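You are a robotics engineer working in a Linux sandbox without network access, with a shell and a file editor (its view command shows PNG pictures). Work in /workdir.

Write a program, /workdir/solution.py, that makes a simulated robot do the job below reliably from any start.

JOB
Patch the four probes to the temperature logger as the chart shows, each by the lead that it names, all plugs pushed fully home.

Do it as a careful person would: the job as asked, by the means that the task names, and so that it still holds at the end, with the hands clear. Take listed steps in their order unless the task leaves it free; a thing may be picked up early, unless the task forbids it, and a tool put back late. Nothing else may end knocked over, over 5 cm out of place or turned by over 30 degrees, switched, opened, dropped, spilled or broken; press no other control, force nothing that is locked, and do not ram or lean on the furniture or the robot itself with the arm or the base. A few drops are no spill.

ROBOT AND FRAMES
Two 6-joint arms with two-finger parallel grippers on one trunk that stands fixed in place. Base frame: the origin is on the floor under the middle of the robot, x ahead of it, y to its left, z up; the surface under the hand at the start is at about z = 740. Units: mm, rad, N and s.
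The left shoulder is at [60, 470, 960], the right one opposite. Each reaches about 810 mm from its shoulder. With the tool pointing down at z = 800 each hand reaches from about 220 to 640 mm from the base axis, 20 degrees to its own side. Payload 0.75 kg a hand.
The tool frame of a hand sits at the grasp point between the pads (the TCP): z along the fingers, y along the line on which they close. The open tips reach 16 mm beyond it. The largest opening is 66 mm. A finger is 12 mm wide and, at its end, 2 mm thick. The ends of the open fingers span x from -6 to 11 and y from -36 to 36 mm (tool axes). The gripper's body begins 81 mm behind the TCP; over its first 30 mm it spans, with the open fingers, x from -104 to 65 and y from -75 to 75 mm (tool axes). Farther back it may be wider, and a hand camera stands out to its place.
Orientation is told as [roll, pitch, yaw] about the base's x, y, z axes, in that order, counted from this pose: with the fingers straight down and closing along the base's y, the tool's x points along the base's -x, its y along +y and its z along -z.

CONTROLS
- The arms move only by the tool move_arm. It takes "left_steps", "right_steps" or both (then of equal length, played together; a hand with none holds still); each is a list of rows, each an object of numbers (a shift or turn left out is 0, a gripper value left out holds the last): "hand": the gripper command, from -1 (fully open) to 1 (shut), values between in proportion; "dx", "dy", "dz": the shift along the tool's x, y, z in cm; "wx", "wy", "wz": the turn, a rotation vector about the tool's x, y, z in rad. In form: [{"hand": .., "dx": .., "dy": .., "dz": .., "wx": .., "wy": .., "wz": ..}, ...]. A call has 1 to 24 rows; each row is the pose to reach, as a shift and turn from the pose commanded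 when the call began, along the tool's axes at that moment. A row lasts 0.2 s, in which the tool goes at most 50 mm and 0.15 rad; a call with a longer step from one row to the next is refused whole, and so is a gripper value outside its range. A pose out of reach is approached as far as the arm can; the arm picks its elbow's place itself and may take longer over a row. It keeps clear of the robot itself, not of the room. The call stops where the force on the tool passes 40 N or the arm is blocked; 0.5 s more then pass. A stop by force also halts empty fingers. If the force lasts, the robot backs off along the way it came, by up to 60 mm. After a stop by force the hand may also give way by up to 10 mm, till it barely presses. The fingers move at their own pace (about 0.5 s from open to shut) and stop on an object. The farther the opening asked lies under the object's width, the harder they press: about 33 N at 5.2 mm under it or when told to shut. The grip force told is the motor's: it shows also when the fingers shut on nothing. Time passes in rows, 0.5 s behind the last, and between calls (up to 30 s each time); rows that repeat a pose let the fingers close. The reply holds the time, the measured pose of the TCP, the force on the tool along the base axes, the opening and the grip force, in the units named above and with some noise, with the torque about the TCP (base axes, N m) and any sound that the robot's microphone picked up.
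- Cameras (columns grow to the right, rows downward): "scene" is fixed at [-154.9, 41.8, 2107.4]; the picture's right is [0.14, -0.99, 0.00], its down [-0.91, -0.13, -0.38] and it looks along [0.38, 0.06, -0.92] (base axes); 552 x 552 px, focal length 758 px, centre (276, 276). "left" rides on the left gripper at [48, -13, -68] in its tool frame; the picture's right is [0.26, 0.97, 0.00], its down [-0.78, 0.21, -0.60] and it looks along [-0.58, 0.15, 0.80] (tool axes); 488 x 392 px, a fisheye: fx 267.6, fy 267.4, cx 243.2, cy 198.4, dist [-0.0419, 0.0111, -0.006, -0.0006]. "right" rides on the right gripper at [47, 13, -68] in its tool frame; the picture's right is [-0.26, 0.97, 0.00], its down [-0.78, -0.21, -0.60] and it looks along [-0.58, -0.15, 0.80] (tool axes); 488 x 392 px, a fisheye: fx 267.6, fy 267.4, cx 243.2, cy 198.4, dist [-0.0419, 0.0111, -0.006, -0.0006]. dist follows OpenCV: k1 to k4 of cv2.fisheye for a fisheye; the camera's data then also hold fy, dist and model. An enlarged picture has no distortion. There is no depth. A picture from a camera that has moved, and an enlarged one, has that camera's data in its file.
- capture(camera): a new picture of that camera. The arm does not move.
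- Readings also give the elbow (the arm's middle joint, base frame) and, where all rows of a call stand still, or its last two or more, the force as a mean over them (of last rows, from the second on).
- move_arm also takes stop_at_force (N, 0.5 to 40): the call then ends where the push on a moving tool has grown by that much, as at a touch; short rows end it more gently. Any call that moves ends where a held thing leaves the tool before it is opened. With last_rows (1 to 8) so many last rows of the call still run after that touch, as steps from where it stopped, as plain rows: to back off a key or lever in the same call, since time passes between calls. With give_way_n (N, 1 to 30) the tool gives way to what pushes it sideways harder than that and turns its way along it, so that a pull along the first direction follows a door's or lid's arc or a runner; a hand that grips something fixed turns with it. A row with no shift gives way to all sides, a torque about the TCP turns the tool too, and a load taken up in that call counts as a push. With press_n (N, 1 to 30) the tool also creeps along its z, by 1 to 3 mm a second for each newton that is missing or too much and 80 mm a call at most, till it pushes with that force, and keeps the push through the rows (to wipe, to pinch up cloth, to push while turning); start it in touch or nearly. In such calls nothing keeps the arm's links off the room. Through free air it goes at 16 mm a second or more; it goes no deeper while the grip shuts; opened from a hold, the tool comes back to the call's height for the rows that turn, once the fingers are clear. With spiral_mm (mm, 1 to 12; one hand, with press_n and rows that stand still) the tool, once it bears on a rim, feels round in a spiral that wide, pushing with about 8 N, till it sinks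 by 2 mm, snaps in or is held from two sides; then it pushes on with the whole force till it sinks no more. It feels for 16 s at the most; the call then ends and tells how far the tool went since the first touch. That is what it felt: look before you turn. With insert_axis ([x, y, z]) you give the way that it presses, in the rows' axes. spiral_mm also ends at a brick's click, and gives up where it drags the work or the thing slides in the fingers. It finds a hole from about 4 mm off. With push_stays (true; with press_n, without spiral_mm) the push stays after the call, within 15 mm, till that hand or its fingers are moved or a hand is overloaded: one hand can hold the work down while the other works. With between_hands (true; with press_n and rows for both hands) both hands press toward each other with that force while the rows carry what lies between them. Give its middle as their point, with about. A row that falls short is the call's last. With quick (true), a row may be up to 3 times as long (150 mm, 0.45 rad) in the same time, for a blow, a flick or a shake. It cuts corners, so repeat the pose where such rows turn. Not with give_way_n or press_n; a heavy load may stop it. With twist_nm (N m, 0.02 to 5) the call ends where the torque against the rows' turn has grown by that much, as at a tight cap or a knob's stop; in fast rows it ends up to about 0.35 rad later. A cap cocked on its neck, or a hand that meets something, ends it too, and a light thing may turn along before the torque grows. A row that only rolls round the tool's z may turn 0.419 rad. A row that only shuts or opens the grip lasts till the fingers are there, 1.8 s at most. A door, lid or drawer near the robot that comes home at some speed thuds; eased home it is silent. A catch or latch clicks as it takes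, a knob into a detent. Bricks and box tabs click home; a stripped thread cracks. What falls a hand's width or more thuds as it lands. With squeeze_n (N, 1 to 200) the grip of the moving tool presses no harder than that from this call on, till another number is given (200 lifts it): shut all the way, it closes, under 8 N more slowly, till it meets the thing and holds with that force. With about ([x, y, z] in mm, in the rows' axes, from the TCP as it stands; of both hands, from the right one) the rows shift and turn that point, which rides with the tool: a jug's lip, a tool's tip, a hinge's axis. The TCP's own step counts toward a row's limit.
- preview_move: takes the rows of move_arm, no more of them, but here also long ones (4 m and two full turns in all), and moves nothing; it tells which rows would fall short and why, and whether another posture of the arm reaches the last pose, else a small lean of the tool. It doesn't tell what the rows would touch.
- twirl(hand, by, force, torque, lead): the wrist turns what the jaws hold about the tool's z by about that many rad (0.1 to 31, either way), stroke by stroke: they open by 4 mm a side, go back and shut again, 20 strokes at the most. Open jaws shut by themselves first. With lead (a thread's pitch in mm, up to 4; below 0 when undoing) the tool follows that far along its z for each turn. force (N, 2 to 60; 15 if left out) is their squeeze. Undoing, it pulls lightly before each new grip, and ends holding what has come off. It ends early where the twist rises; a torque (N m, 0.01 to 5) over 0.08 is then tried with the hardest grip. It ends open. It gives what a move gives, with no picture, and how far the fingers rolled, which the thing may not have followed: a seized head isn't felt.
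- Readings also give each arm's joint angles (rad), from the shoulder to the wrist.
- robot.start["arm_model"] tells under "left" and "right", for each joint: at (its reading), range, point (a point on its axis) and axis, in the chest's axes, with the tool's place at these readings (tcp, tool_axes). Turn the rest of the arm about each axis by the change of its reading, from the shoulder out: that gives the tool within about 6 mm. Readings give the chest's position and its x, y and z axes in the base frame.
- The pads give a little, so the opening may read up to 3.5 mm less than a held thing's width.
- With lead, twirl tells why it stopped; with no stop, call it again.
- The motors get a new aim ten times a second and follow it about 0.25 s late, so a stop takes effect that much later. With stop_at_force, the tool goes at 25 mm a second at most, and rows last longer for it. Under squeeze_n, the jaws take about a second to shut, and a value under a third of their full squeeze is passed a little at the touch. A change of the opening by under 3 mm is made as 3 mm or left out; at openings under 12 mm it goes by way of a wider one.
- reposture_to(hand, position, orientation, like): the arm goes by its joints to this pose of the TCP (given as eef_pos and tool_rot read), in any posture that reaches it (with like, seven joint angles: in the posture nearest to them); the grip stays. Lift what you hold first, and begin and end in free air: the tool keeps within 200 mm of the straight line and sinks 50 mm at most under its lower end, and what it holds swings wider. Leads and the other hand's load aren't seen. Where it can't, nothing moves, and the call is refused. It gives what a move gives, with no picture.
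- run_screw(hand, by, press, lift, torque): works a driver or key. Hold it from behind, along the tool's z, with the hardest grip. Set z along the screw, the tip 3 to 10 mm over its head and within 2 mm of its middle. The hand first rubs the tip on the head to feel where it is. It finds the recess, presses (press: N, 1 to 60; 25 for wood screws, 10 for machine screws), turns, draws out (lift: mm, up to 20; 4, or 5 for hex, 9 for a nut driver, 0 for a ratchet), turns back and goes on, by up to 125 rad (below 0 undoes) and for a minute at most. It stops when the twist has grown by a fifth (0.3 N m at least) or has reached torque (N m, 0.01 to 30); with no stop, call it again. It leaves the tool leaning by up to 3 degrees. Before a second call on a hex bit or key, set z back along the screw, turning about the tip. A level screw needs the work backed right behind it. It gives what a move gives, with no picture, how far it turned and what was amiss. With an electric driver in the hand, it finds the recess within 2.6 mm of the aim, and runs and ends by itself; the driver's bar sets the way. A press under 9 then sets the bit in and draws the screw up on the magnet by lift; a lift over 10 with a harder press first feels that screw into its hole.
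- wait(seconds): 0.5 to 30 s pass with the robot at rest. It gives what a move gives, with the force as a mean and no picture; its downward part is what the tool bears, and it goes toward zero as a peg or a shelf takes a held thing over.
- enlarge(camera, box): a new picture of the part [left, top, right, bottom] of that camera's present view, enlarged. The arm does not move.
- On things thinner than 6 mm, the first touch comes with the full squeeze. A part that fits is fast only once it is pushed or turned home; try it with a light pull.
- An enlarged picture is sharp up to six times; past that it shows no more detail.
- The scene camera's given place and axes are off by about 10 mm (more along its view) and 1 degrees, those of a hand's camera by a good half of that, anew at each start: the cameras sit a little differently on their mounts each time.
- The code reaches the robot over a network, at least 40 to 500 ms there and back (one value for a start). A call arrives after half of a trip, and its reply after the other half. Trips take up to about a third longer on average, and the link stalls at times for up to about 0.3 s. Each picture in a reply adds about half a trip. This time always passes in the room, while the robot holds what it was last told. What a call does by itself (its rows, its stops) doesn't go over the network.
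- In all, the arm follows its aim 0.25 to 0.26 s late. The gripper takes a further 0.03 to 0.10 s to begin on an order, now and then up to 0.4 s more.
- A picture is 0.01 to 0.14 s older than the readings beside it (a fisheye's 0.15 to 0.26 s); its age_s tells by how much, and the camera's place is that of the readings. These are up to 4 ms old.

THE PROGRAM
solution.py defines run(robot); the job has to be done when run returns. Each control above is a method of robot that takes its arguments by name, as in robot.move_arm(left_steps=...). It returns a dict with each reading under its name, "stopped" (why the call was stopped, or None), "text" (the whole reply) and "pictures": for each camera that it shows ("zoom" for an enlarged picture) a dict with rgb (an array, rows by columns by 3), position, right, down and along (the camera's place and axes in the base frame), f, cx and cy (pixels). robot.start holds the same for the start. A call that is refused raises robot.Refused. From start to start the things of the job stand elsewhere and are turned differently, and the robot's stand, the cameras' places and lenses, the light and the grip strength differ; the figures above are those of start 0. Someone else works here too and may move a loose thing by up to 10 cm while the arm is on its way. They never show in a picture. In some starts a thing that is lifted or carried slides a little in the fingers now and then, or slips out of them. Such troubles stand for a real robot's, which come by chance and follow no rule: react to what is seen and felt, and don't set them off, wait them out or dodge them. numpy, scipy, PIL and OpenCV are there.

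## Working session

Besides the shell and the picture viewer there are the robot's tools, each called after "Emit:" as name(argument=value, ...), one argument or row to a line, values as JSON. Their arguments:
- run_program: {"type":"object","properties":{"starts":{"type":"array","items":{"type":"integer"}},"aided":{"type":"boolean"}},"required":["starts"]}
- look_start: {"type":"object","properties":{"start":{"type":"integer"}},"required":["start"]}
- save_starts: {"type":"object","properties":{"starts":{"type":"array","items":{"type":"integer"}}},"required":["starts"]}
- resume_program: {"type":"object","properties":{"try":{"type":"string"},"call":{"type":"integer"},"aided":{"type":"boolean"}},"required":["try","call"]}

Start 0 reads:
t: 0.0
left_eef_pos: [333.7, 252.6, 1109.0]
left_tool_rot: [0.012, 0.018, -0.002]
left_ft_force: [-0.1, -0.7, 1.1]
left_torque: [0.03, 0.03, -0.02]
left_finger_gap: 66.0
left_grasp_force: 0.1
left_joint angles: [0.67, -0.005, 0.0, 1.415, 0.002, 1.752, 0.668]
left_elbow: [105.0, 434.1, 1259.9]
right_eef_pos: [342.9, -79.2, 1025.7]
right_tool_rot: [-0.019, 0.014, 0.005]
right_ft_force: [0.8, 0.6, 0.7]
right_torque: [-0.01, 0.0, 0.01]
right_finger_gap: 66.0
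right_grasp_force: 0.0
right_joint angles: [0.944, 0.468, 0.0, 1.023, 0.0, 1.676, 0.937]
right_elbow: [170.1, -318.2, 1201.0]
chest position: [-0.0, 0.2, 960.0]
chest axes: [[1.0, 0.0, 0.0], [0.0, 1.0, 0.0], [0.0, 0.0, 1.0]]
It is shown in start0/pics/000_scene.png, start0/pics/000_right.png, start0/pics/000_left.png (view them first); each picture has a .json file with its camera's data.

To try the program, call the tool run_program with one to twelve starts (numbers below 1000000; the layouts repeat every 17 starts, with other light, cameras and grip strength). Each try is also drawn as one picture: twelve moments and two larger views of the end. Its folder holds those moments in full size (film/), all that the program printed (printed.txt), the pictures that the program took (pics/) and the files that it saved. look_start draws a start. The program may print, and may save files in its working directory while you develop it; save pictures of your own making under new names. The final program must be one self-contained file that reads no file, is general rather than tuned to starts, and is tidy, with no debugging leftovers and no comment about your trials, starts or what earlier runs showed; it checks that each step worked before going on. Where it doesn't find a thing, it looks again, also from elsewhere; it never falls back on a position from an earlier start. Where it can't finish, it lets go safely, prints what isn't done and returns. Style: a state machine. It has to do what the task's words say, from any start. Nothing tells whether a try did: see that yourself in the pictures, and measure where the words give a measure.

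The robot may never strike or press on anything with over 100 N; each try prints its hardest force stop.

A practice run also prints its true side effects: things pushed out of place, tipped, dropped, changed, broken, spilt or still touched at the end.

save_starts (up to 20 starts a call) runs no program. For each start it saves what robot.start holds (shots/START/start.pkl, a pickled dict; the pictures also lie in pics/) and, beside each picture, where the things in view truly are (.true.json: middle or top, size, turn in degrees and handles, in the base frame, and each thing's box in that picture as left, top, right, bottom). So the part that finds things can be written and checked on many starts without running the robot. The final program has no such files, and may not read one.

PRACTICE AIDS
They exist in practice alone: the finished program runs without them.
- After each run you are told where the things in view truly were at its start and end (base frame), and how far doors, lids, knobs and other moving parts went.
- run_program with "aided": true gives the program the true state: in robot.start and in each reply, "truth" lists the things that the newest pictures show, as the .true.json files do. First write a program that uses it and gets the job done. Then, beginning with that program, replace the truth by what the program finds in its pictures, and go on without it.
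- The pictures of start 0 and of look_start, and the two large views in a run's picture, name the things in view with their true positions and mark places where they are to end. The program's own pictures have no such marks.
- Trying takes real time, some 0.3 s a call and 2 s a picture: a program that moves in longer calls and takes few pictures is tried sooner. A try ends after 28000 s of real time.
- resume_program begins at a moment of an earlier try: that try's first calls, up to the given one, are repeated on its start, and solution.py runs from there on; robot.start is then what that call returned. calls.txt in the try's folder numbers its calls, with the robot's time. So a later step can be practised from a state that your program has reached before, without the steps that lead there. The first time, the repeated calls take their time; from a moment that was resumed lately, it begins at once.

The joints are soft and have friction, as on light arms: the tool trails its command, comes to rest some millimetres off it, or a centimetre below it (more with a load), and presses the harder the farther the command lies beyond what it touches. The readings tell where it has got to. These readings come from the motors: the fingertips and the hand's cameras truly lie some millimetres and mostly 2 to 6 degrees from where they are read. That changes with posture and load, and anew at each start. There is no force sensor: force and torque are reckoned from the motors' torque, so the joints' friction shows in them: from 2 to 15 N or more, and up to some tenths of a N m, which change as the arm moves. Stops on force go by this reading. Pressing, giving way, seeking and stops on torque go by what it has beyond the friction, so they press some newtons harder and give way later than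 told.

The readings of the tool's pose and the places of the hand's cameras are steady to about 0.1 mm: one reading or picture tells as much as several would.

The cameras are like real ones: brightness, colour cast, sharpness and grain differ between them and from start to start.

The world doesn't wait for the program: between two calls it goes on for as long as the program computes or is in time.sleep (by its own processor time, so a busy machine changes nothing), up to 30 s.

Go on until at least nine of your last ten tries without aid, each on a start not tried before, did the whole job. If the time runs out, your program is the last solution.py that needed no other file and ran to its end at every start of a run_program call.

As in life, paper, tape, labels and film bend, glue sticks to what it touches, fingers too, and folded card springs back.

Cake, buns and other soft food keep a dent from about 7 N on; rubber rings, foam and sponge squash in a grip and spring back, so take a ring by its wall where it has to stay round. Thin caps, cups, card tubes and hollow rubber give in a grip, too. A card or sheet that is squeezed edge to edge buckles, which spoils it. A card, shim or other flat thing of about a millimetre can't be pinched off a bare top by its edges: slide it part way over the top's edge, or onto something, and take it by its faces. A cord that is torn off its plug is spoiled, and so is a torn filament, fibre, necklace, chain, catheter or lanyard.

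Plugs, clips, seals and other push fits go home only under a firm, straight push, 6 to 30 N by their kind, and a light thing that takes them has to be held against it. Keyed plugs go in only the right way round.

```bash
cd /workdir; ls -laR . | head -50; for f in start0/pics/*.json; do echo $f; cat $f; echo; done; nproc; free -g; python3 -c "import cv2, numpy, scipy; print(cv2.__version__, numpy.__version__, scipy.__version__)"
```

```text
.:
total 16
drwxr-xr-x  4 agent agent 4096 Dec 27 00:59 .
drwxr-xr-x 22 root  root  4096 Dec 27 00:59 ..
drwxr-xr-x  2 agent agent 4096 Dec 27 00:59 pics
drwxr-xr-x  3 agent agent 4096 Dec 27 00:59 start0

./pics:
total 8
drwxr-xr-x 2 agent agent 4096 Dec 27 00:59 .
drwxr-xr-x 4 agent agent 4096 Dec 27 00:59 ..

./start0:
total 12
drwxr-xr-x 3 agent agent 4096 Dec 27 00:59 .
drwxr-xr-x 4 agent agent 4096 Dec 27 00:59 ..
drwxr-xr-x 2 agent agent 4096 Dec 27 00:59 pics

./start0/pics:
total 952
drwxr-xr-x 2 agent agent   4096 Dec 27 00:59 .
drwxr-xr-x 3 agent agent   4096 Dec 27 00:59 ..
-rw-r--r-- 1 agent agent    271 Jan  1  1970 000_left.json
-rw-r--r-- 1 agent agent 280277 Jan  1  1970 000_left.png
-rw-r--r-- 1 agent agent    274 Jan  1  1970 000_right.json
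-rw-r--r-- 1 agent agent 274169 Jan  1  1970 000_right.png
-rw-r--r-- 1 agent agent    196 Jan  1  1970 000_scene.json
-rw-r--r-- 1 agent agent 394544 Jan  1  1970 000_scene.png
start0/pics/000_left.json
{"position": [287.0, 239.3, 1176.8], "right": [-0.2541, 0.967, 0.0157], "down": [0.786, 0.1971, 0.5859], "along": [0.5636, 0.1612, -0.8102], "f": 267.6, "cx": 243.2, "cy": 198.4, "fy": 267.4, "dist": [-0.0419, 0.0111, -0.006, -0.0006], "model": "fisheye", "age_s": 0.219}
start0/pics/000_right.json
{"position": [297.1, -66.4, 1094.4], "right": [0.251, 0.9678, -0.0222], "down": [0.7848, -0.1899, 0.5899], "along": [0.5666, -0.1655, -0.8072], "f": 267.6, "cx": 243.2, "cy": 198.4, "fy": 267.4, "dist": [-0.0419, 0.0111, -0.006, -0.0006], "model": "fisheye", "age_s": 0.236}
start0/pics/000_scene.json
{"position": [-154.9, 41.8, 2107.4], "right": [0.1432, -0.9897, 0.0], "down": [-0.9137, -0.1322, -0.3844], "along": [0.3804, 0.0551, -0.9232], "f": 758.3, "cx": 276.0, "cy": 276.0, "age_s": 0.073}
2
               total        used        free      shared  buff/cache   available
Mem:               3           0           3           0           0           3
Swap:              0           0           0
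4.12.0 2.3.5 1.16.1
```

View /workdir/start0/pics/000_scene.png

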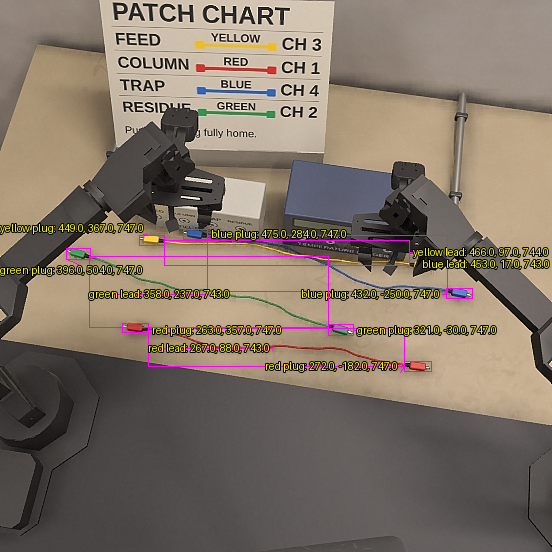

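View /workdir/start0/pics/000_right.png

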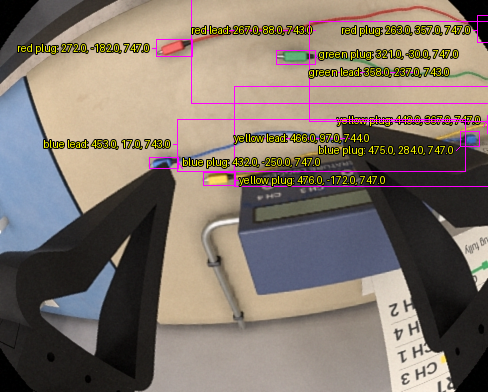

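View /workdir/start0/pics/000_left.png

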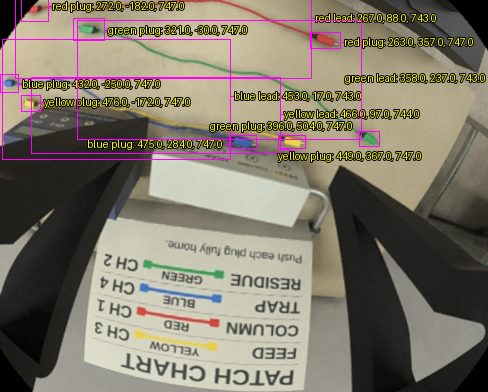

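Emit:
save_starts(
  starts=[0,1,2,3,4,5,6,7,8,9,10,11,12,13,14,15,16],
)

```text
shots/0: start.pkl, pics/000_scene.true.json, pics/000_right.true.json, pics/000_left.true.json
shots/1: start.pkl, pics/000_scene.true.json, pics/000_right.true.json, pics/000_left.true.json
shots/2: start.pkl, pics/000_scene.true.json, pics/000_right.true.json, pics/000_left.true.json
shots/3: start.pkl, pics/000_scene.true.json, pics/000_right.true.json, pics/000_left.true.json
shots/4: start.pkl, pics/000_scene.true.json, pics/000_right.true.json, pics/000_left.true.json
shots/5: start.pkl, pics/000_scene.true.json, pics/000_right.true.json, pics/000_left.true.json
shots/6: start.pkl, pics/000_scene.true.json, pics/000_right.true.json, pics/000_left.true.json
shots/7: start.pkl, pics/000_scene.true.json, pics/000_right.true.json, pics/000_left.true.json
shots/8: start.pkl, pics/000_scene.true.json, pics/000_right.true.json, pics/000_left.true.json
shots/9: start.pkl, pics/000_scene.true.json, pics/000_right.true.json, pics/000_left.true.json
shots/10: start.pkl, pics/000_scene.true.json, pics/000_right.true.json, pics/000_left.true.json
shots/11: start.pkl, pics/000_scene.true.json, pics/000_right.true.json, pics/000_left.true.json
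shots/12: start.pkl, pics/000_scene.true.json, pics/000_right.true.json, pics/000_left.true.json
shots/13: start.pkl, pics/000_scene.true.json, pics/000_right.true.json, pics/000_left.true.json
shots/14: start.pkl, pics/000_scene.true.json, pics/000_right.true.json, pics/000_left.true.json
shots/15: start.pkl, pics/000_scene.true.json, pics/000_right.true.json, pics/000_left.true.json
shots/16: start.pkl, pics/000_scene.true.json, pics/000_right.true.json, pics/000_left.true.json
```

```bash
cd /workdir; ls -R shots/0; cat shots/0/pics/000_scene.true.json; echo; python3 -c "
import pickle
d=pickle.load(open('shots/0/start.pkl','rb'))
for k,v in d.items():
    if k=='pictures':
        for c,p in v.items(): print(c,{a:(b if a!='rgb' else b.shape) for a,b in p.items()})
    else: print(k,':',v)
"
python3 -c "
import cv2,numpy as np
ims=[cv2.imread(f'shots/{i}/pics/000_scene.png') for i in range(17)]
ims.append(np.zeros_like(ims[0]))
for k in range(3):
    cv2.imwrite(f'm{k}.png',np.vstack([np.hstack(ims[k*6:k*6+3]),np.hstack(ims[k*6+3:k*6+6])]))
"
```

```text
shots/0:
pics
start.pkl

shots/0/pics:
000_left.json
000_left.png
000_left.true.json
000_right.json
000_right.png
000_right.true.json
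000_scene.json
000_scene.png
000_scene.true.json
{"time_s": 0.0, "things": [{"name": "yellow lead", "centre": [466.0, 97.0, 744.0], "corners": [[450.0, 344.0, 747.0], [478.0, -150.0, 747.0], [478.0, -150.0, 747.0], [450.0, 344.0, 747.0]], "top_z": 747.0, "box": [164, 240, 409, 265]}, {"name": "yellow plug", "centre": [449.0, 367.0, 747.0], "size": [14.0, 14.0, 50.0], "yaw": -80.0, "tilt": 90, "foot_top_z": [740.0, 754.0], "box": [139, 235, 164, 245]}, {"name": "yellow plug", "centre": [476.0, -172.0, 747.0], "size": [14.0, 14.0, 50.0], "yaw": 49.0, "tilt": 90, "foot_top_z": [740.0, 754.0]}, {"name": "red lead", "centre": [267.0, 88.0, 743.0], "corners": [[263.0, 335.0, 747.0], [271.0, -159.0, 747.0], [271.0, -159.0, 747.0], [263.0, 335.0, 747.0]], "top_z": 747.0, "box": [148, 328, 404, 366]}, {"name": "red plug", "centre": [263.0, 357.0, 747.0], "size": [14.0, 14.0, 50.0], "yaw": -158.0, "tilt": 90, "foot_top_z": [740.0, 754.0], "box": [122, 323, 148, 332]}, {"name": "red plug", "centre": [272.0, -182.0, 747.0], "size": [14.0, 14.0, 50.0], "yaw": -133.0, "tilt": 90, "foot_top_z": [740.0, 754.0], "box": [404, 361, 431, 371]}, {"name": "blue lead", "centre": [453.0, 17.0, 743.0], "corners": [[434.0, -227.0, 747.0], [434.0, -227.0, 747.0], [474.0, 261.0, 747.0], [474.0, 261.0, 747.0]], "top_z": 747.0, "box": [207, 235, 447, 291]}, {"name": "blue plug", "centre": [475.0, 284.0, 747.0], "size": [14.0, 14.0, 50.0], "yaw": -24.0, "tilt": 90, "foot_top_z": [740.0, 754.0], "box": [183, 229, 207, 239]}, {"name": "blue plug", "centre": [432.0, -250.0, 747.0], "size": [14.0, 14.0, 50.0], "yaw": -84.0, "tilt": 90, "foot_top_z": [740.0, 754.0], "box": [446, 288, 472, 298]}, {"name": "green lead", "centre": [358.0, 237.0, 743.0], "corners": [[324.0, -8.0, 747.0], [324.0, -8.0, 747.0],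 [393.0, 481.0, 747.0], [393.0, 481.0, 747.0]], "top_z": 747.0, "box": [89, 256, 328, 327]}, {"name": "green plug", "centre": [396.0, 504.0, 747.0], "size": [14.0, 14.0, 50.0], "yaw": -116.0, "tilt": 90, "foot_top_z": [740.0, 754.0], "box": [66, 248, 90, 259]}, {"name": "green plug", "centre": [321.0, -30.0, 747.0], "size": [14.0, 14.0, 50.0], "yaw": -84.0, "tilt": 90, "foot_top_z": [740.0, 754.0], "box": [328, 324, 353, 335]}]}
stopped : None
text : t: 0.0
left_eef_pos: [333.7, 252.6, 1109.0]
left_tool_rot: [0.012, 0.018, -0.002]
left_ft_force: [-0.1, -0.7, 1.1]
left_torque: [0.03, 0.03, -0.02]
left_finger_gap: 66.0
left_grasp_force: 0.1
left_joint angles: [0.67, -0.005, 0.0, 1.415, 0.002, 1.752, 0.668]
left_elbow: [105.0, 434.1, 1259.9]
right_eef_pos: [342.9, -79.2, 1025.7]
right_tool_rot: [-0.019, 0.014, 0.005]
right_ft_force: [0.8, 0.6, 0.7]
right_torque: [-0.01, 0.0, 0.01]
right_finger_gap: 66.0
right_grasp_force: 0.0
right_joint angles: [0.944, 0.468, 0.0, 1.023, 0.0, 1.676, 0.937]
right_elbow: [170.1, -318.2, 1201.0]
chest position: [-0.0, 0.2, 960.0]
chest axes: [[1.0, 0.0, 0.0], [0.0, 1.0, 0.0], [0.0, 0.0, 1.0]]
t : 0.0
left_eef_pos : [333.7, 252.6, 1109.0]
left_tool_rot : [0.012, 0.018, -0.002]
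left_ft_force : [-0.1, -0.7, 1.1]
left_torque : [0.03, 0.03, -0.02]
left_finger_gap : 66.0
left_grasp_force : 0.1
left_joint angles : [0.67, -0.005, 0.0, 1.415, 0.002, 1.752, 0.668]
left_elbow : [105.0, 434.1, 1259.9]
right_eef_pos : [342.9, -79.2, 1025.7]
right_tool_rot : [-0.019, 0.014, 0.005]
right_ft_force : [0.8, 0.6, 0.7]
right_torque : [-0.01, 0.0, 0.01]
right_finger_gap : 66.0
right_grasp_force : 0.0
right_joint angles : [0.944, 0.468, 0.0, 1.023, 0.0, 1.676, 0.937]
right_elbow : [170.1, -318.2, 1201.0]
chest position : [-0.0, 0.2, 960.0]
chest axes : [[1.0, 0.0, 0.0], [0.0, 1.0, 0.0], [0.0, 0.0, 1.0]]
scene {'position': array([-154.9,   41.8, 2107.4]), 'right': array([ 0.1432, -0.9897,  0.    ]), 'down': array([-0.9137, -0.1322, -0.3844]), 'along': array([ 0.3804,  0.0551, -0.9232]), 'f': 758.3, 'cx': 276.0, 'cy': 276.0, 'age_s': 0.073, 'rgb': (552, 552, 3)}
right {'position': array([ 297.1,  -66.4, 1094.4]), 'right': array([ 0.251 ,  0.9678, -0.0222]), 'down': array([ 0.7848, -0.1899,  0.5899]), 'along': array([ 0.5666, -0.1655, -0.8072]), 'f': 267.6, 'cx': 243.2, 'cy': 198.4, 'fy': 267.4, 'dist': array([-0.0419,  0.0111, -0.006 , -0.0006]), 'model': 'fisheye', 'age_s': 0.236, 'rgb': (392, 488, 3)}
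left {'position': array([ 287. ,  239.3, 1176.8]), 'right': array([-0.2541,  0.967 ,  0.0157]), 'down': array([0.786 , 0.1971, 0.5859]), 'along': array([ 0.5636,  0.1612, -0.8102]), 'f': 267.6, 'cx': 243.2, 'cy': 198.4, 'fy': 267.4, 'dist': array([-0.0419,  0.0111, -0.006 , -0.0006]), 'model': 'fisheye', 'age_s': 0.219, 'rgb': (392, 488, 3)}
arm_model : {'left': {'at': [0.67038, -0.00611, 0.0, 1.41581, 0.00175, 1.75318, 0.66811], 'range': [[-3.05433, 3.05433], [-1.81514, 1.22173], [0.0, 0.0], [0.03491, 3.10669], [-3.05433, 3.05433], [-1.8326, 2.19911], [-3.05433, 3.05433]], 'point': [[60.0, 470.0, -48.0], [60.0, 470.0, 0.0], [60.0, 470.0, 0.0], [105.2, 434.1, 300.4], [259.9, 311.5, 332.4], [337.3, 250.2, 348.5], [335.4, 251.4, 243.7]], 'axis': [[0.0, 0.0, -1.0], [0.6213, 0.7836, 0.0], [0.0, 0.0, 0.0], [0.6213, 0.7836, 0.0], [-0.7734, 0.6132, -0.1603], [0.6215, 0.7834, -0.0017], [0.0178, -0.0119, 0.9998]], 'slides': [False, False, False, False, False, False, False], 'tcp': [333.8, 252.6, 148.8], 'tool_axes': [[-0.9999, 0.0017, 0.017], [0.0019, 0.9999, 0.0119], [-0.017, 0.0119, -0.9998]]}, 'right': {'at': [0.94405, 0.46688, 0.0, 1.02241, 0.00052, 1.67621, 0.93777], 'range': [[-3.05433, 3.05433], [-1.81514, 1.22173], [0.0, 0.0], [0.03491, 3.10669], [-3.05433, 3.05433], [-1.8326, 2.19911], [-3.05433, 3.05433]], 'point': [[60.0, -470.0, -48.1], [60.0, -470.0, 0.0], [60.0, -470.0, 0.0], [170.4, -317.6, 241.1], [287.3, -156.1, 257.4], [345.8, -75.4, 265.5], [344.2, -77.4, 160.8]], 'axis': [[0.0, 0.0, 1.0], [-0.8099, 0.5865, 0.0], [0.0, 0.0, 0.0], [-0.8099, 0.5865, 0.0], [0.5846, 0.8072, 0.0814], [-0.81, 0.5865, 0.0006], [-0.0145, -0.019, -0.9997]], 'slides': [False, False, False, False, False, False, False], 'tcp': [342.9, -79.2, 65.8], 'tool_axes': [[-0.9999, -0.0054, 0.0138],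 [-0.0057, 0.9998, -0.019], [-0.0137, -0.019, -0.9997]]}}
```

View /workdir/m0.png

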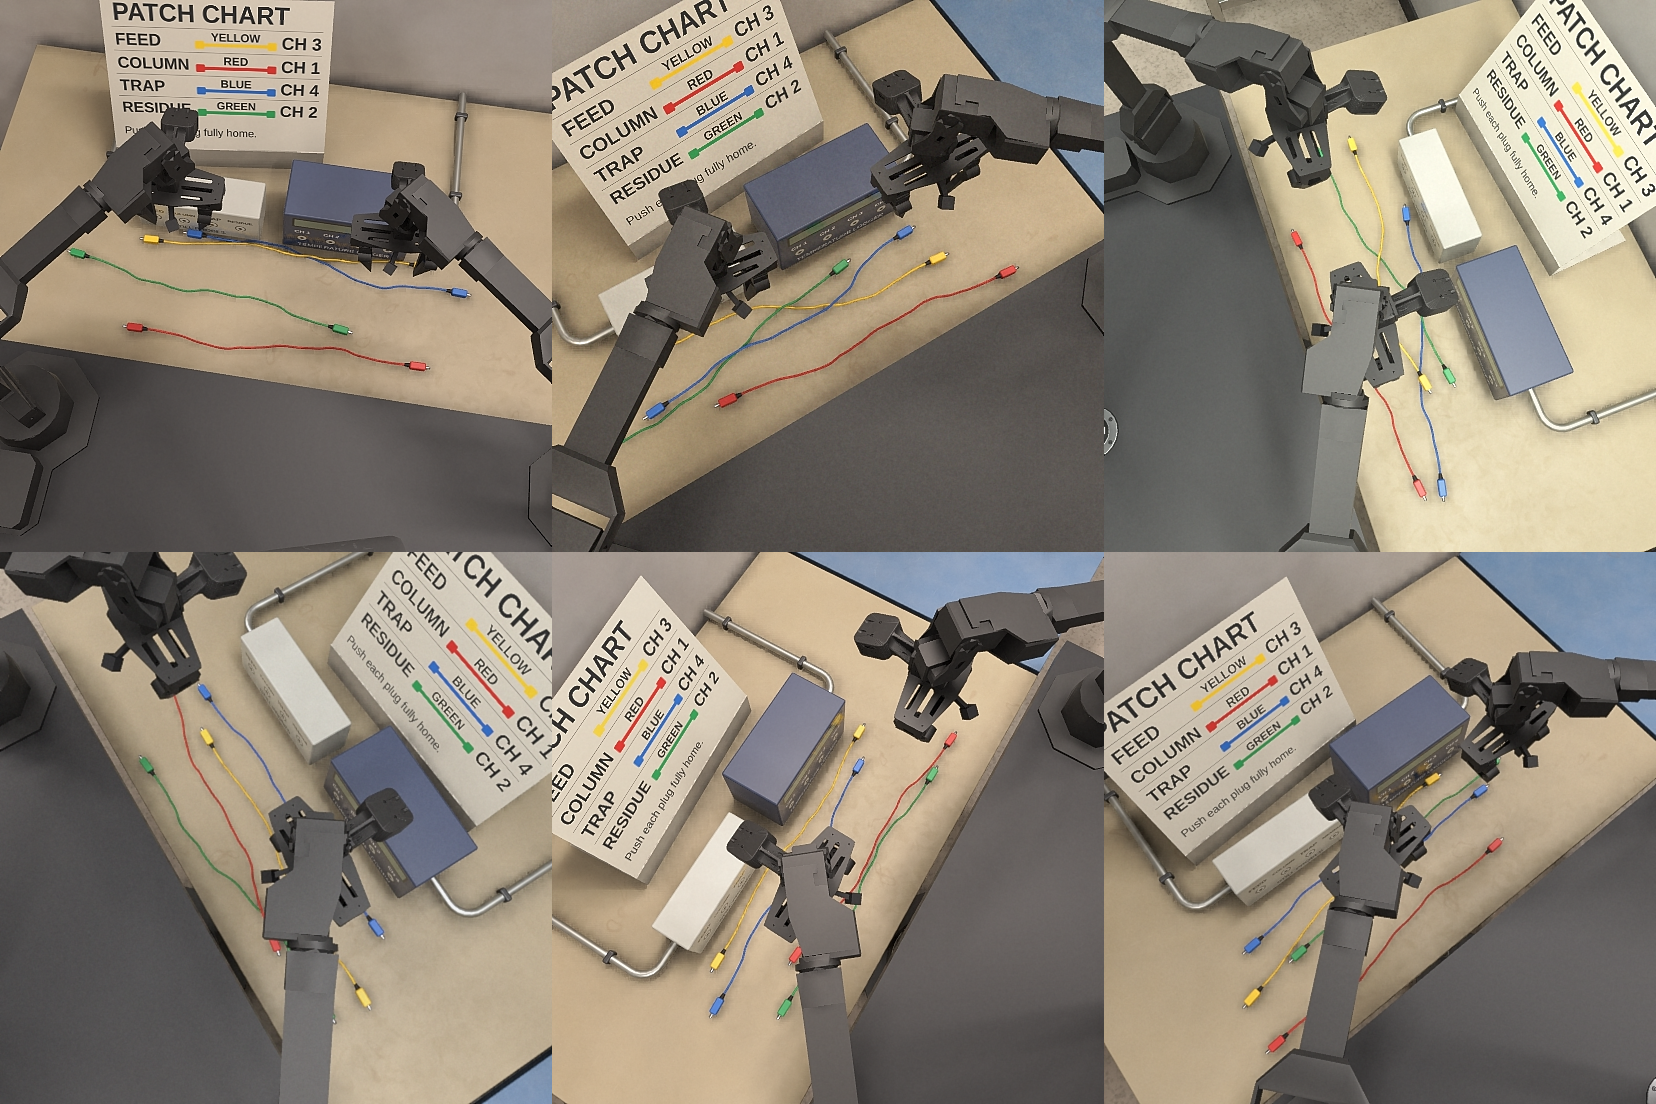

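View /workdir/m1.png

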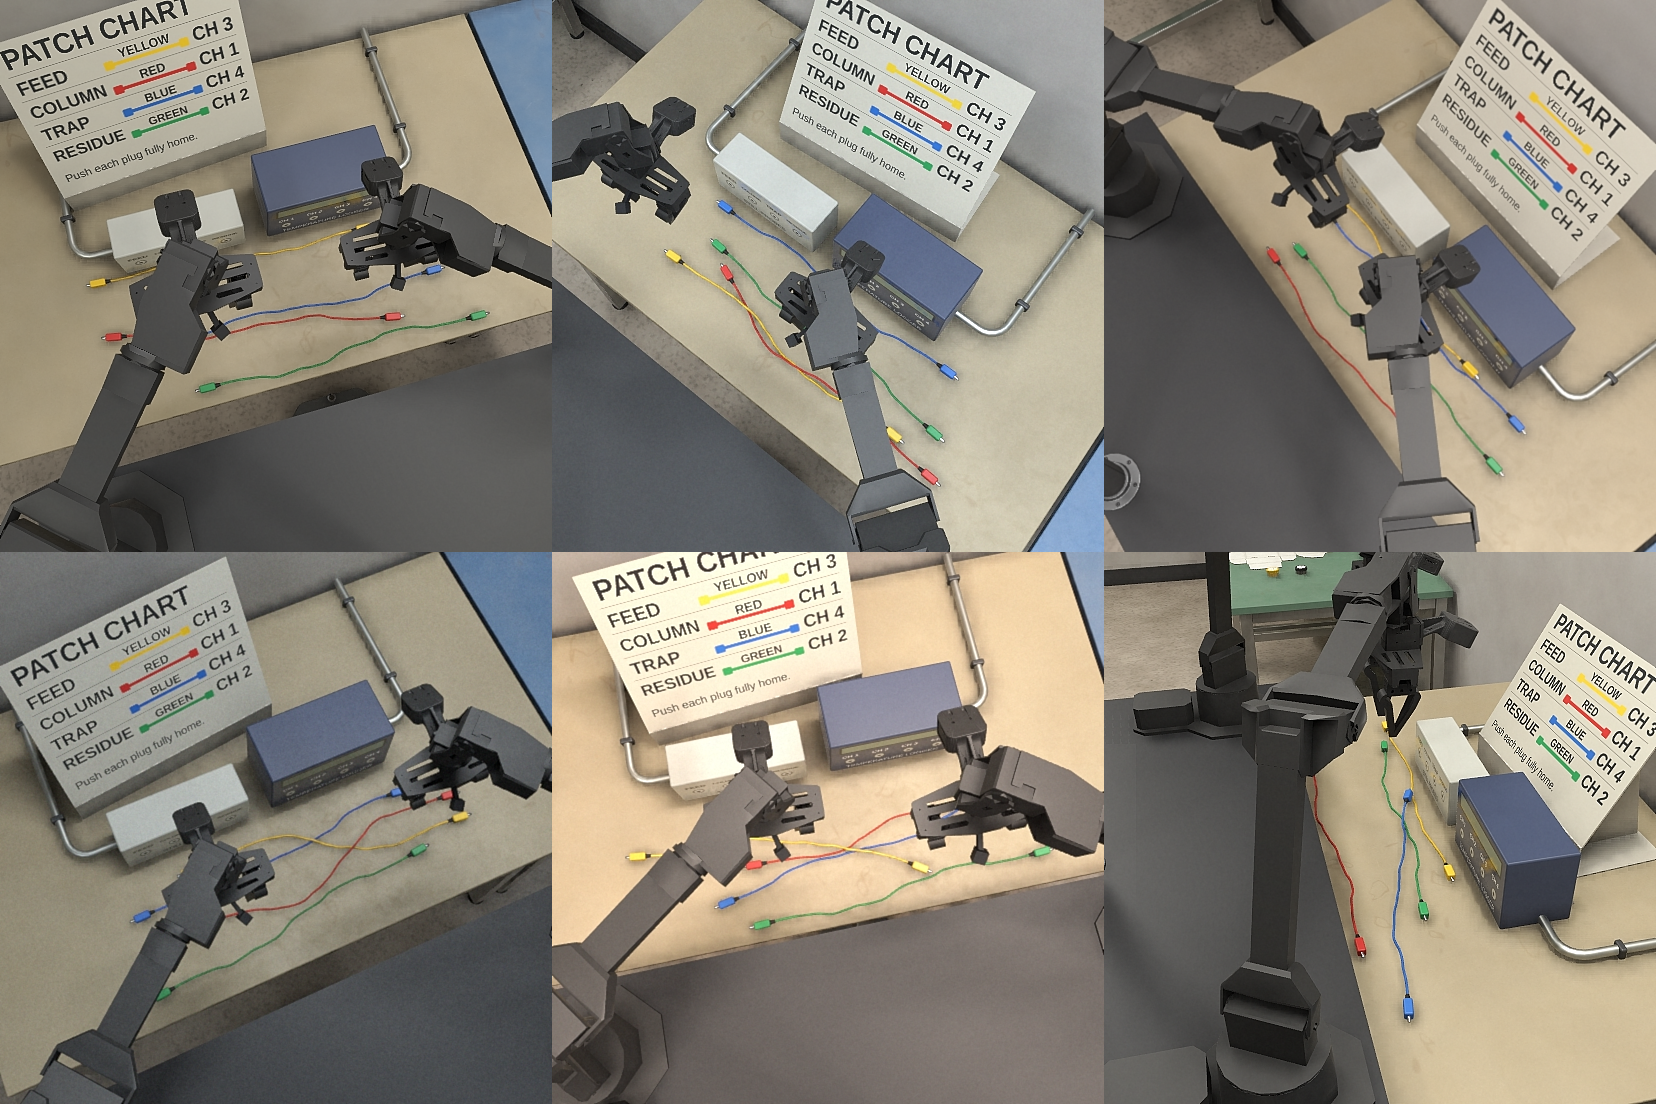

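View /workdir/m2.png

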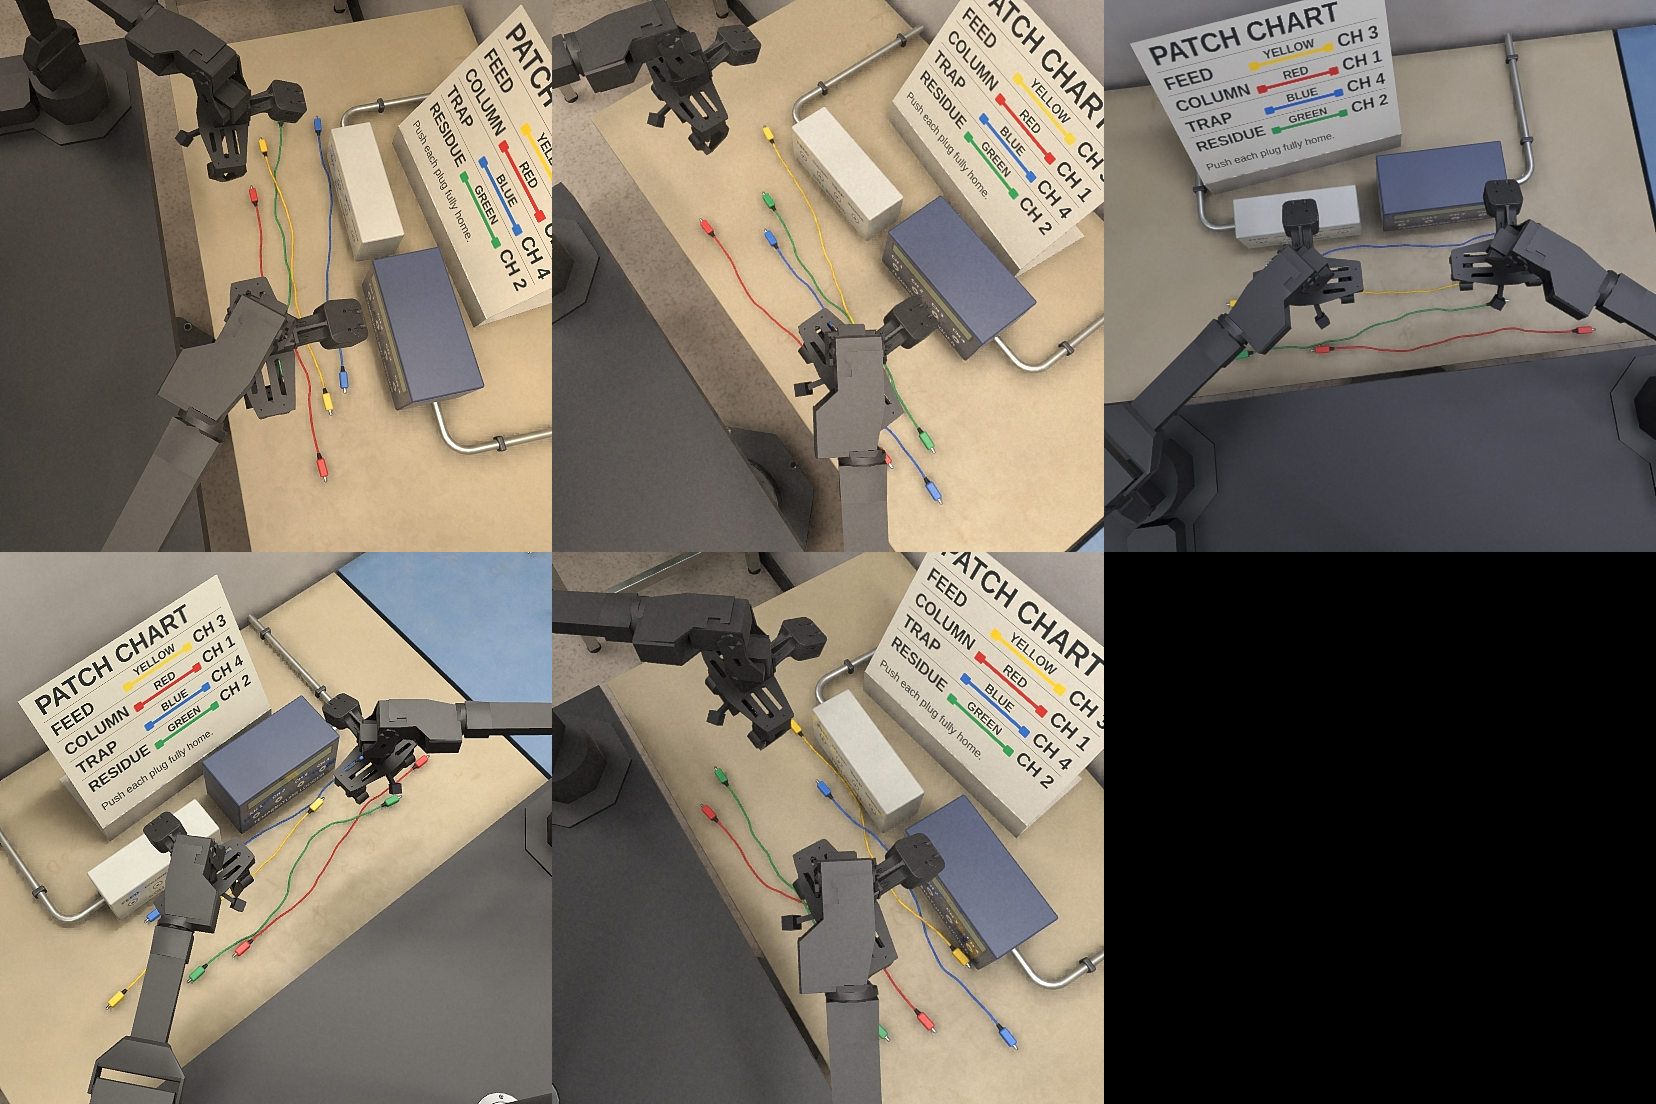

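```bash
cd /workdir; python3 -c "
import json,pickle,numpy as np
for i in range(17):
    d=pickle.load(open(f'shots/{i}/start.pkl','rb'))
    things={}
    for c in ['scene','left','right']:
        for t in json.load(open(f'shots/{i}/pics/000_{c}.true.json'))['things']:
            things[(t['name'],tuple(t['centre']))]=t
    print(i,'cam',d['scene']['position'],d['scene']['f'],'L',d['left_eef_pos'],'R',d['right_eef_pos'],d['chest position'], d['left']['f'], d['right']['f'])
    print('   ',[(n.split()[0][0],[int(x) for x in c]) for (n,c),t in sorted(things.items()) if 'plug' in n], set(n for n,c in things if 'plug' not in n and 'lead' not in n))
"; cat shots/0/pics/000_left.true.json | head -c 600
```

```text
{"time_s": 0.0, "things": [{"name": "yellow lead", "centre": [466.0, 97.0, 744.0], "corners": [[450.0, 344.0, 747.0], [478.0, -150.0, 747.0], [478.0, -150.0, 747.0], [450.0, 344.0, 747.0]], "top_z": 747.0, "box": [31, 77, 280, 153]}, {"name": "yellow plug", "centre": [449.0, 367.0, 747.0], "size": [14.0, 14.0, 50.0], "yaw": -80.0, "tilt": 90, "foot_top_z": [740.0, 754.0], "box": [278, 135, 305, 148]}, {"name": "yellow plug", "centre": [476.0, -172.0, 747.0], "size": [14.0, 14.0, 50.0], "yaw": 49.0, "tilt": 90, "foot_top_z": [740.0, 754.0], "box": [21, 95, 40, 111]}, {"name": "red lead", "centrTraceback (most recent call last):
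  File "<string>", line 9, in <module>
    print(i,'cam',d['scene']['position'],d['scene']['f'],'L',d['left_eef_pos'],'R',d['right_eef_pos'],d['chest position'], d['left']['f'], d['right']['f'])
                  ~^^^^^^^^^
KeyError: 'scene'
```

Emit:
look_start(
  start=7,
)

```text
t: 0.0
left_eef_pos: [338.1, 246.5, 1098.4]
left_tool_rot: [0.01, 0.016, -0.002]
left_ft_force: [-0.3, -0.7, 1.0]
left_torque: [0.02, 0.01, 0.0]
left_finger_gap: 66.0
left_grasp_force: 0.1
left_joint angles: [0.675, 0.012, 0.0, 1.428, 0.002, 1.721, 0.674]
left_elbow: [108.9, 430.0, 1259.1]
right_eef_pos: [345.8, -64.8, 1025.5]
right_tool_rot: [-0.019, 0.014, 0.007]
right_ft_force: [-0.3, -0.8, 0.0]
right_torque: [-0.02, 0.05, -0.01]
right_finger_gap: 66.0
right_grasp_force: 0.0
right_joint angles: [0.956, 0.529, 0.0, 0.92, 0.0, 1.716, 0.948]
right_elbow: [176.8, -303.9, 1188.9]
chest position: [0.1, 0.1, 960.0]
chest axes: [[1.0, 0.0, 0.0], [0.0, 1.0, 0.0], [0.0, 0.0, 1.0]]
pictures: runs/002_start7/pics/000_scene.png, runs/002_start7/pics/000_right.png, runs/002_start7/pics/000_left.png
```

```bash
cd /workdir; python3 -c "
import json,pickle,numpy as np
for i in range(17):
    d=pickle.load(open(f'shots/{i}/start.pkl','rb'))
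    things={}
    for c in ['scene','left','right']:
        for t in json.load(open(f'shots/{i}/pics/000_{c}.true.json'))['things']:
            things[(t['name'],tuple(t['centre']))]=t
    P=d['pictures']
    print(i,'cam',P['scene']['position'],P['scene']['f'],'L',d['left_eef_pos'],'R',d['right_eef_pos'],d['chest position'], P['left']['f'], P['right']['f'])
    print('   ',[(n.split()[0][0],[int(x) for x in c]) for (n,c),t in sorted(things.items()) if 'plug' in n], set(n for n,c in things if 'plug' not in n and 'lead' not in n))
"
```

```text
0 cam [-154.9   41.8 2107.4] 758.3 L [333.7, 252.6, 1109.0] R [342.9, -79.2, 1025.7] [-0.0, 0.2, 960.0] 267.6 267.6
    [('b', [432, -250, 747]), ('b', [475, 284, 747]), ('g', [321, -30, 747]), ('g', [396, 504, 747]), ('r', [263, 357, 747]), ('r', [272, -182, 747]), ('y', [449, 367, 747]), ('y', [476, -172, 747])] set()
1 cam [  38.2  151.2 1822.1] 637.2 L [329.5, 129.5, 1027.0] R [314.6, -161.1, 1066.1] [-0.1, 0.1, 960.1] 267.6 267.6
    [('b', [320, 308, 747]), ('b', [384, -223, 747]), ('g', [292, 446, 747]), ('g', [385, -86, 747]), ('r', [226, -340, 747]), ('r', [275, 197, 747]), ('y', [311, -246, 747]), ('y', [412, 276, 747])] {'patch chart'}
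2 cam [ 257.1 -172.4 1819.5] 551.8 L [284.0, 211.8, 1125.8] R [284.2, -47.3, 1077.6] [-0.1, -0.0, 959.8] 267.6 267.6
    [('b', [331, -296, 747]), ('b', [458, 226, 747]), ('g', [331, 419, 747]), ('g', [419, -114, 747]), ('r', [227, 252, 747]), ('r', [293, -283, 747]), ('y', [370, -110, 750]), ('y', [405, 416, 747])] set()
3 cam [ 220.8 -179.3 1777.6] 577.3 L [297.0, 193.7, 1121.9] R [334.4, -110.0, 1026.6] [-0.1, -0.0, 960.0] 267.6 267.6
    [('b', [391, 331, 747]), ('b', [422, -207, 747]), ('g', [226, 258, 747]), ('g', [276, -279, 747]), ('r', [260, -138, 747]), ('r', [344, 395, 747]), ('y', [339, -291, 747]), ('y', [349, 248, 747])] set()
4 cam [ 237.   220.4 1789.3] 554.5 L [328.4, 131.7, 1027.2] R [314.8, -161.5, 1108.6] [0.0, 0.1, 960.0] 267.6 267.6
    [('b', [404, 358, 747]), ('b', [417, -182, 747]), ('g', [278, -242, 747]), ('g', [297, 297, 747]), ('r', [281, -331, 747]), ('r', [328, 206, 747]), ('y', [448, 291, 747]), ('y', [454, -249, 747])] set()
5 cam [ 150.6  291.1 1796.3] 569.2 L [316.1, 159.9, 1027.9] R [342.0, -86.1, 1025.8] [-0.0, 0.2, 960.0] 267.6 267.6
    [('b', [388, -151, 747]), ('b', [418, 380, 747]), ('g', [353, 322, 747]), ('g', [418, -211, 747]), ('r', [252, 442, 747]), ('r', [285, -97, 747]), ('y', [342, 432, 747]), ('y', [468, -92, 747])] {'patch chart'}
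6 cam [ 169.3  204.  1825.1] 573.4 L [337.8, 246.5, 1105.7] R [351.0, -25.8, 1025.1] [0.3, -0.1, 960.0] 267.6 267.6
    [('b', [371, 347, 747]), ('b', [377, -192, 747]), ('g', [267, -245, 747]), ('g', [272, 295, 747]), ('r', [309, -84, 747]), ('r', [413, 446, 747]), ('y', [498, -84, 747]), ('y', [527, 454, 747])] set()
7 cam [  88.4 -258.6 2118.8] 758.3 L [338.1, 246.5, 1098.4] R [345.8, -64.8, 1025.5] [0.1, 0.1, 960.0] 267.6 267.6
    [('b', [500, 299, 747]), ('b', [501, -240, 747]), ('g', [394, -285, 747]), ('g', [429, 254, 747]), ('r', [327, -323, 747]), ('r', [396, 205, 747]), ('y', [347, -230, 747]), ('y', [358, 308, 747])] set()
8 cam [  39.9 -392.2 2083.4] 758.3 L [269.6, 107.8, 1097.8] R [262.0, -123.6, 1068.9] [0.1, 0.0, 960.0] 267.6 267.6
    [('b', [367, 246, 747]), ('b', [403, -293, 747]), ('g', [275, 211, 747]), ('g', [325, -326, 747]), ('r', [222, -308, 747]), ('r', [227, 232, 747]), ('y', [397, -167, 749]), ('y', [399, 367, 747])] set()
9 cam [  76.2  157.9 2121.6] 758.3 L [331.8, 122.1, 1026.9] R [353.3, -224.2, 1077.9] [0.0, 0.1, 960.2] 267.6 267.6
    [('b', [435, 259, 747]), ('b', [464, -280, 747]), ('g', [290, 276, 747]), ('g', [344, -261, 747]), ('r', [375, 154, 747]), ('r', [419, -366, 747]), ('y', [370, -364, 747]), ('y', [480, 149, 747])] set()
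10 cam [ 139.2   71.4 1827.2] 584.1 L [330.0, 127.6, 1027.0] R [262.4, -122.1, 1097.6] [-0.1, 0.1, 960.1] 267.6 267.6
    [('b', [272, 248, 747]), ('b', [372, -282, 747]), ('g', [219, 190, 747]), ('g', [247, -349, 747]), ('r', [331, 185, 747]), ('r', [355, -348, 747]), ('y', [264, -119, 747]), ('y', [392, 398, 747])] {'patch chart'}
11 cam [   59.2 -1010.7  1570.1] 758.3 L [306.9, 177.0, 1102.5] R [274.5, -88.8, 1093.0] [0.1, 0.2, 960.0] 267.6 267.6
    [('b', [251, -315, 747]), ('b', [383, 209, 749]), ('g', [326, -122, 747]), ('g', [381, 414, 747]), ('r', [209, -179, 747]), ('r', [212, 360, 747]), ('y', [395, -37, 747]), ('y', [404, 502, 747])] {'patch chart'}
12 cam [ 319.6 -294.8 1756.4] 554.1 L [317.2, 157.2, 1027.8] R [314.0, -162.5, 1071.4] [-0.1, 0.1, 960.0] 267.6 267.6
    [('b', [455, -165, 747]), ('b', [531, 369, 747]), ('g', [348, -122, 747]), ('g', [458, 406, 747]), ('r', [365, 233, 747]), ('r', [383, -304, 747]), ('y', [407, 341, 747]), ('y', [418, -197, 747])] set()
13 cam [ 256.9 -115.7 1790.6] 584.4 L [395.4, 394.1, 1056.5] R [351.1, -23.6, 1027.0] [-0.1, -0.1, 959.9] 267.6 267.6
    [('b', [397, -221, 747]), ('b', [438, 317, 747]), ('g', [439, -152, 747]), ('g', [480, 386, 747]), ('r', [351, 410, 747]), ('r', [364, -129, 747]), ('y', [433, -10, 747]), ('y', [566, 514, 747])] set()
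14 cam [ 222.6   42.1 1847.1] 529.5 L [328.7, 131.3, 1027.4] R [323.1, -143.2, 1027.6] [0.1, 0.0, 960.1] 267.6 267.6
    [('b', [442, 239, 747]), ('b', [452, -301, 747]), ('g', [262, 328, 747]), ('g', [303, -210, 747]), ('r', [224, -376, 747]), ('r', [252, 162, 747]), ('y', [353, -212, 747]), ('y', [369, 328, 747])] {'patch chart'}
15 cam [-8.0000e-01  3.1280e+02  2.1137e+03] 758.3 L [308.1, 175.0, 1053.5] R [318.9, -153.0, 1027.5] [0.1, -0.2, 960.1] 267.6 267.6
    [('b', [451, 238, 747]), ('b', [469, -301, 747]), ('g', [309, 240, 747]), ('g', [353, -277, 747]), ('r', [296, 146, 747]), ('r', [383, -385, 747]), ('y', [362, 384, 747]), ('y', [440, -150, 747])] set()
16 cam [ 219.3 -177.9 1793.9] 602.7 L [336.3, 249.0, 1057.9] R [284.4, -47.6, 1075.7] [0.0, 0.1, 960.0] 267.6 267.6
    [('b', [439, 235, 747]), ('b', [460, -298, 747]), ('g', [287, 362, 747]), ('g', [289, -178, 747]), ('r', [232, 308, 747]), ('r', [361, -207, 747]), ('y', [460, 377, 747]), ('y', [471, -153, 747])] set()
```

View /workdir/runs/002_start7/pics/000_scene.png

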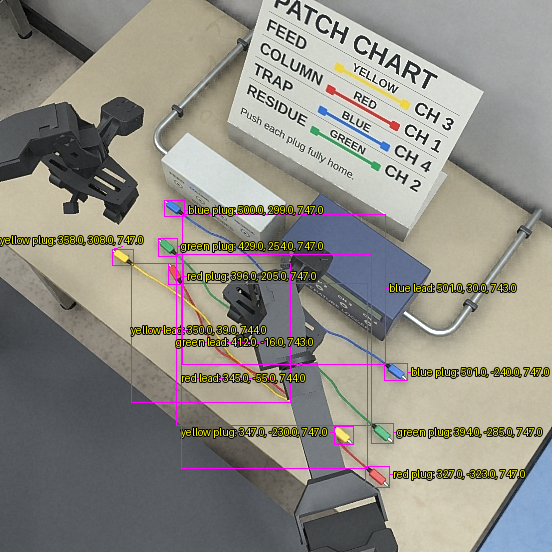

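```bash
mkdir -p /workdir/dev; cd /workdir; cat > dev/base.py <<'EOF'
import time, pickle
import numpy as np, cv2
from scipy.spatial.transform import Rotation as Rot
R0 = np.diag([-1., 1., -1.])
def rpy2R(r): return Rot.from_euler('xyz', r).as_matrix() @ R0
def R2rpy(R): return Rot.from_matrix(R @ R0).as_euler('xyz')
def pose(r, h): return np.array(r[h+'_eef_pos'], float), rpy2R(r[h+'_tool_rot'])
def rows_to(p, R, p1, R1, step=45, astep=0.14, hand=None, n=None):
    d = R.T @ (np.array(p1) - p); w = Rot.from_matrix(R.T @ R1).as_rotvec()
    n = n or max(1, int(np.ceil(max(np.linalg.norm(d)/step, np.linalg.norm(w)/astep))))
    out = []
    for i in range(1, n+1):
        a = i/n
        row = dict(dx=d[0]*a/10, dy=d[1]*a/10, dz=d[2]*a/10, wx=w[0]*a, wy=w[1]*a, wz=w[2]*a)
        if hand is not None: row['hand'] = hand
        out.append({k: float(v) for k, v in row.items()})
    return out
EOF
cat dev/base.py > solution.py; cat >> solution.py <<'EOF'
def run(robot):
    r = robot.start
    print([k for k in r], [a for a in dir(robot) if not a.startswith('_')])
    import os, sys; print(os.getcwd(), os.listdir('.'), os.path.exists('/workdir/dev'), sys.version, os.cpu_count())
    def go(h, p1, rpy, **kw):
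        nonlocal r
        p, R = pose(r, h)
        t0=time.time()
        r = robot.move_arm(**{h+'_steps': rows_to(p, R, p1, rpy2R(rpy))}, **kw)
        print('--- go', h, p1, rpy, time.time()-t0, list(r['pictures'])); print(r['text'])
    go('left', [300, 480, 1000], [0, 0, 0])
    go('right', [300, -480, 1000], [0, 0, 0])
    t0=time.time(); c = robot.capture(camera='scene'); print(time.time()-t0, c['text'], list(c))
    t0=time.time(); c = robot.enlarge(camera='scene', box=[130, 150, 290, 260]); print(time.time()-t0, c['text'], {k:(v if k!='rgb' else v.shape) for k,v in c['pictures']['zoom'].items()})
    c = robot.enlarge(camera='scene', box=[270, 150, 430, 280])
    go('left', [380, 270, 880], [0, -0.5, 0])
    c = robot.capture(camera='left')
    c = robot.enlarge(camera='left', box=[120, 80, 360, 270]); print({k:(v if k!='rgb' else v.shape) for k,v in c['pictures']['zoom'].items()})
    go('right', [370, -60, 880], [0, -0.5, 0])
    c = robot.capture(camera='right')
    c = robot.enlarge(camera='right', box=[120, 80, 360, 270])
    c = robot.preview_move(right_steps=[dict(dy=20.0)]); print(c['text'], list(c))
EOF
```

```text
(no output)
```

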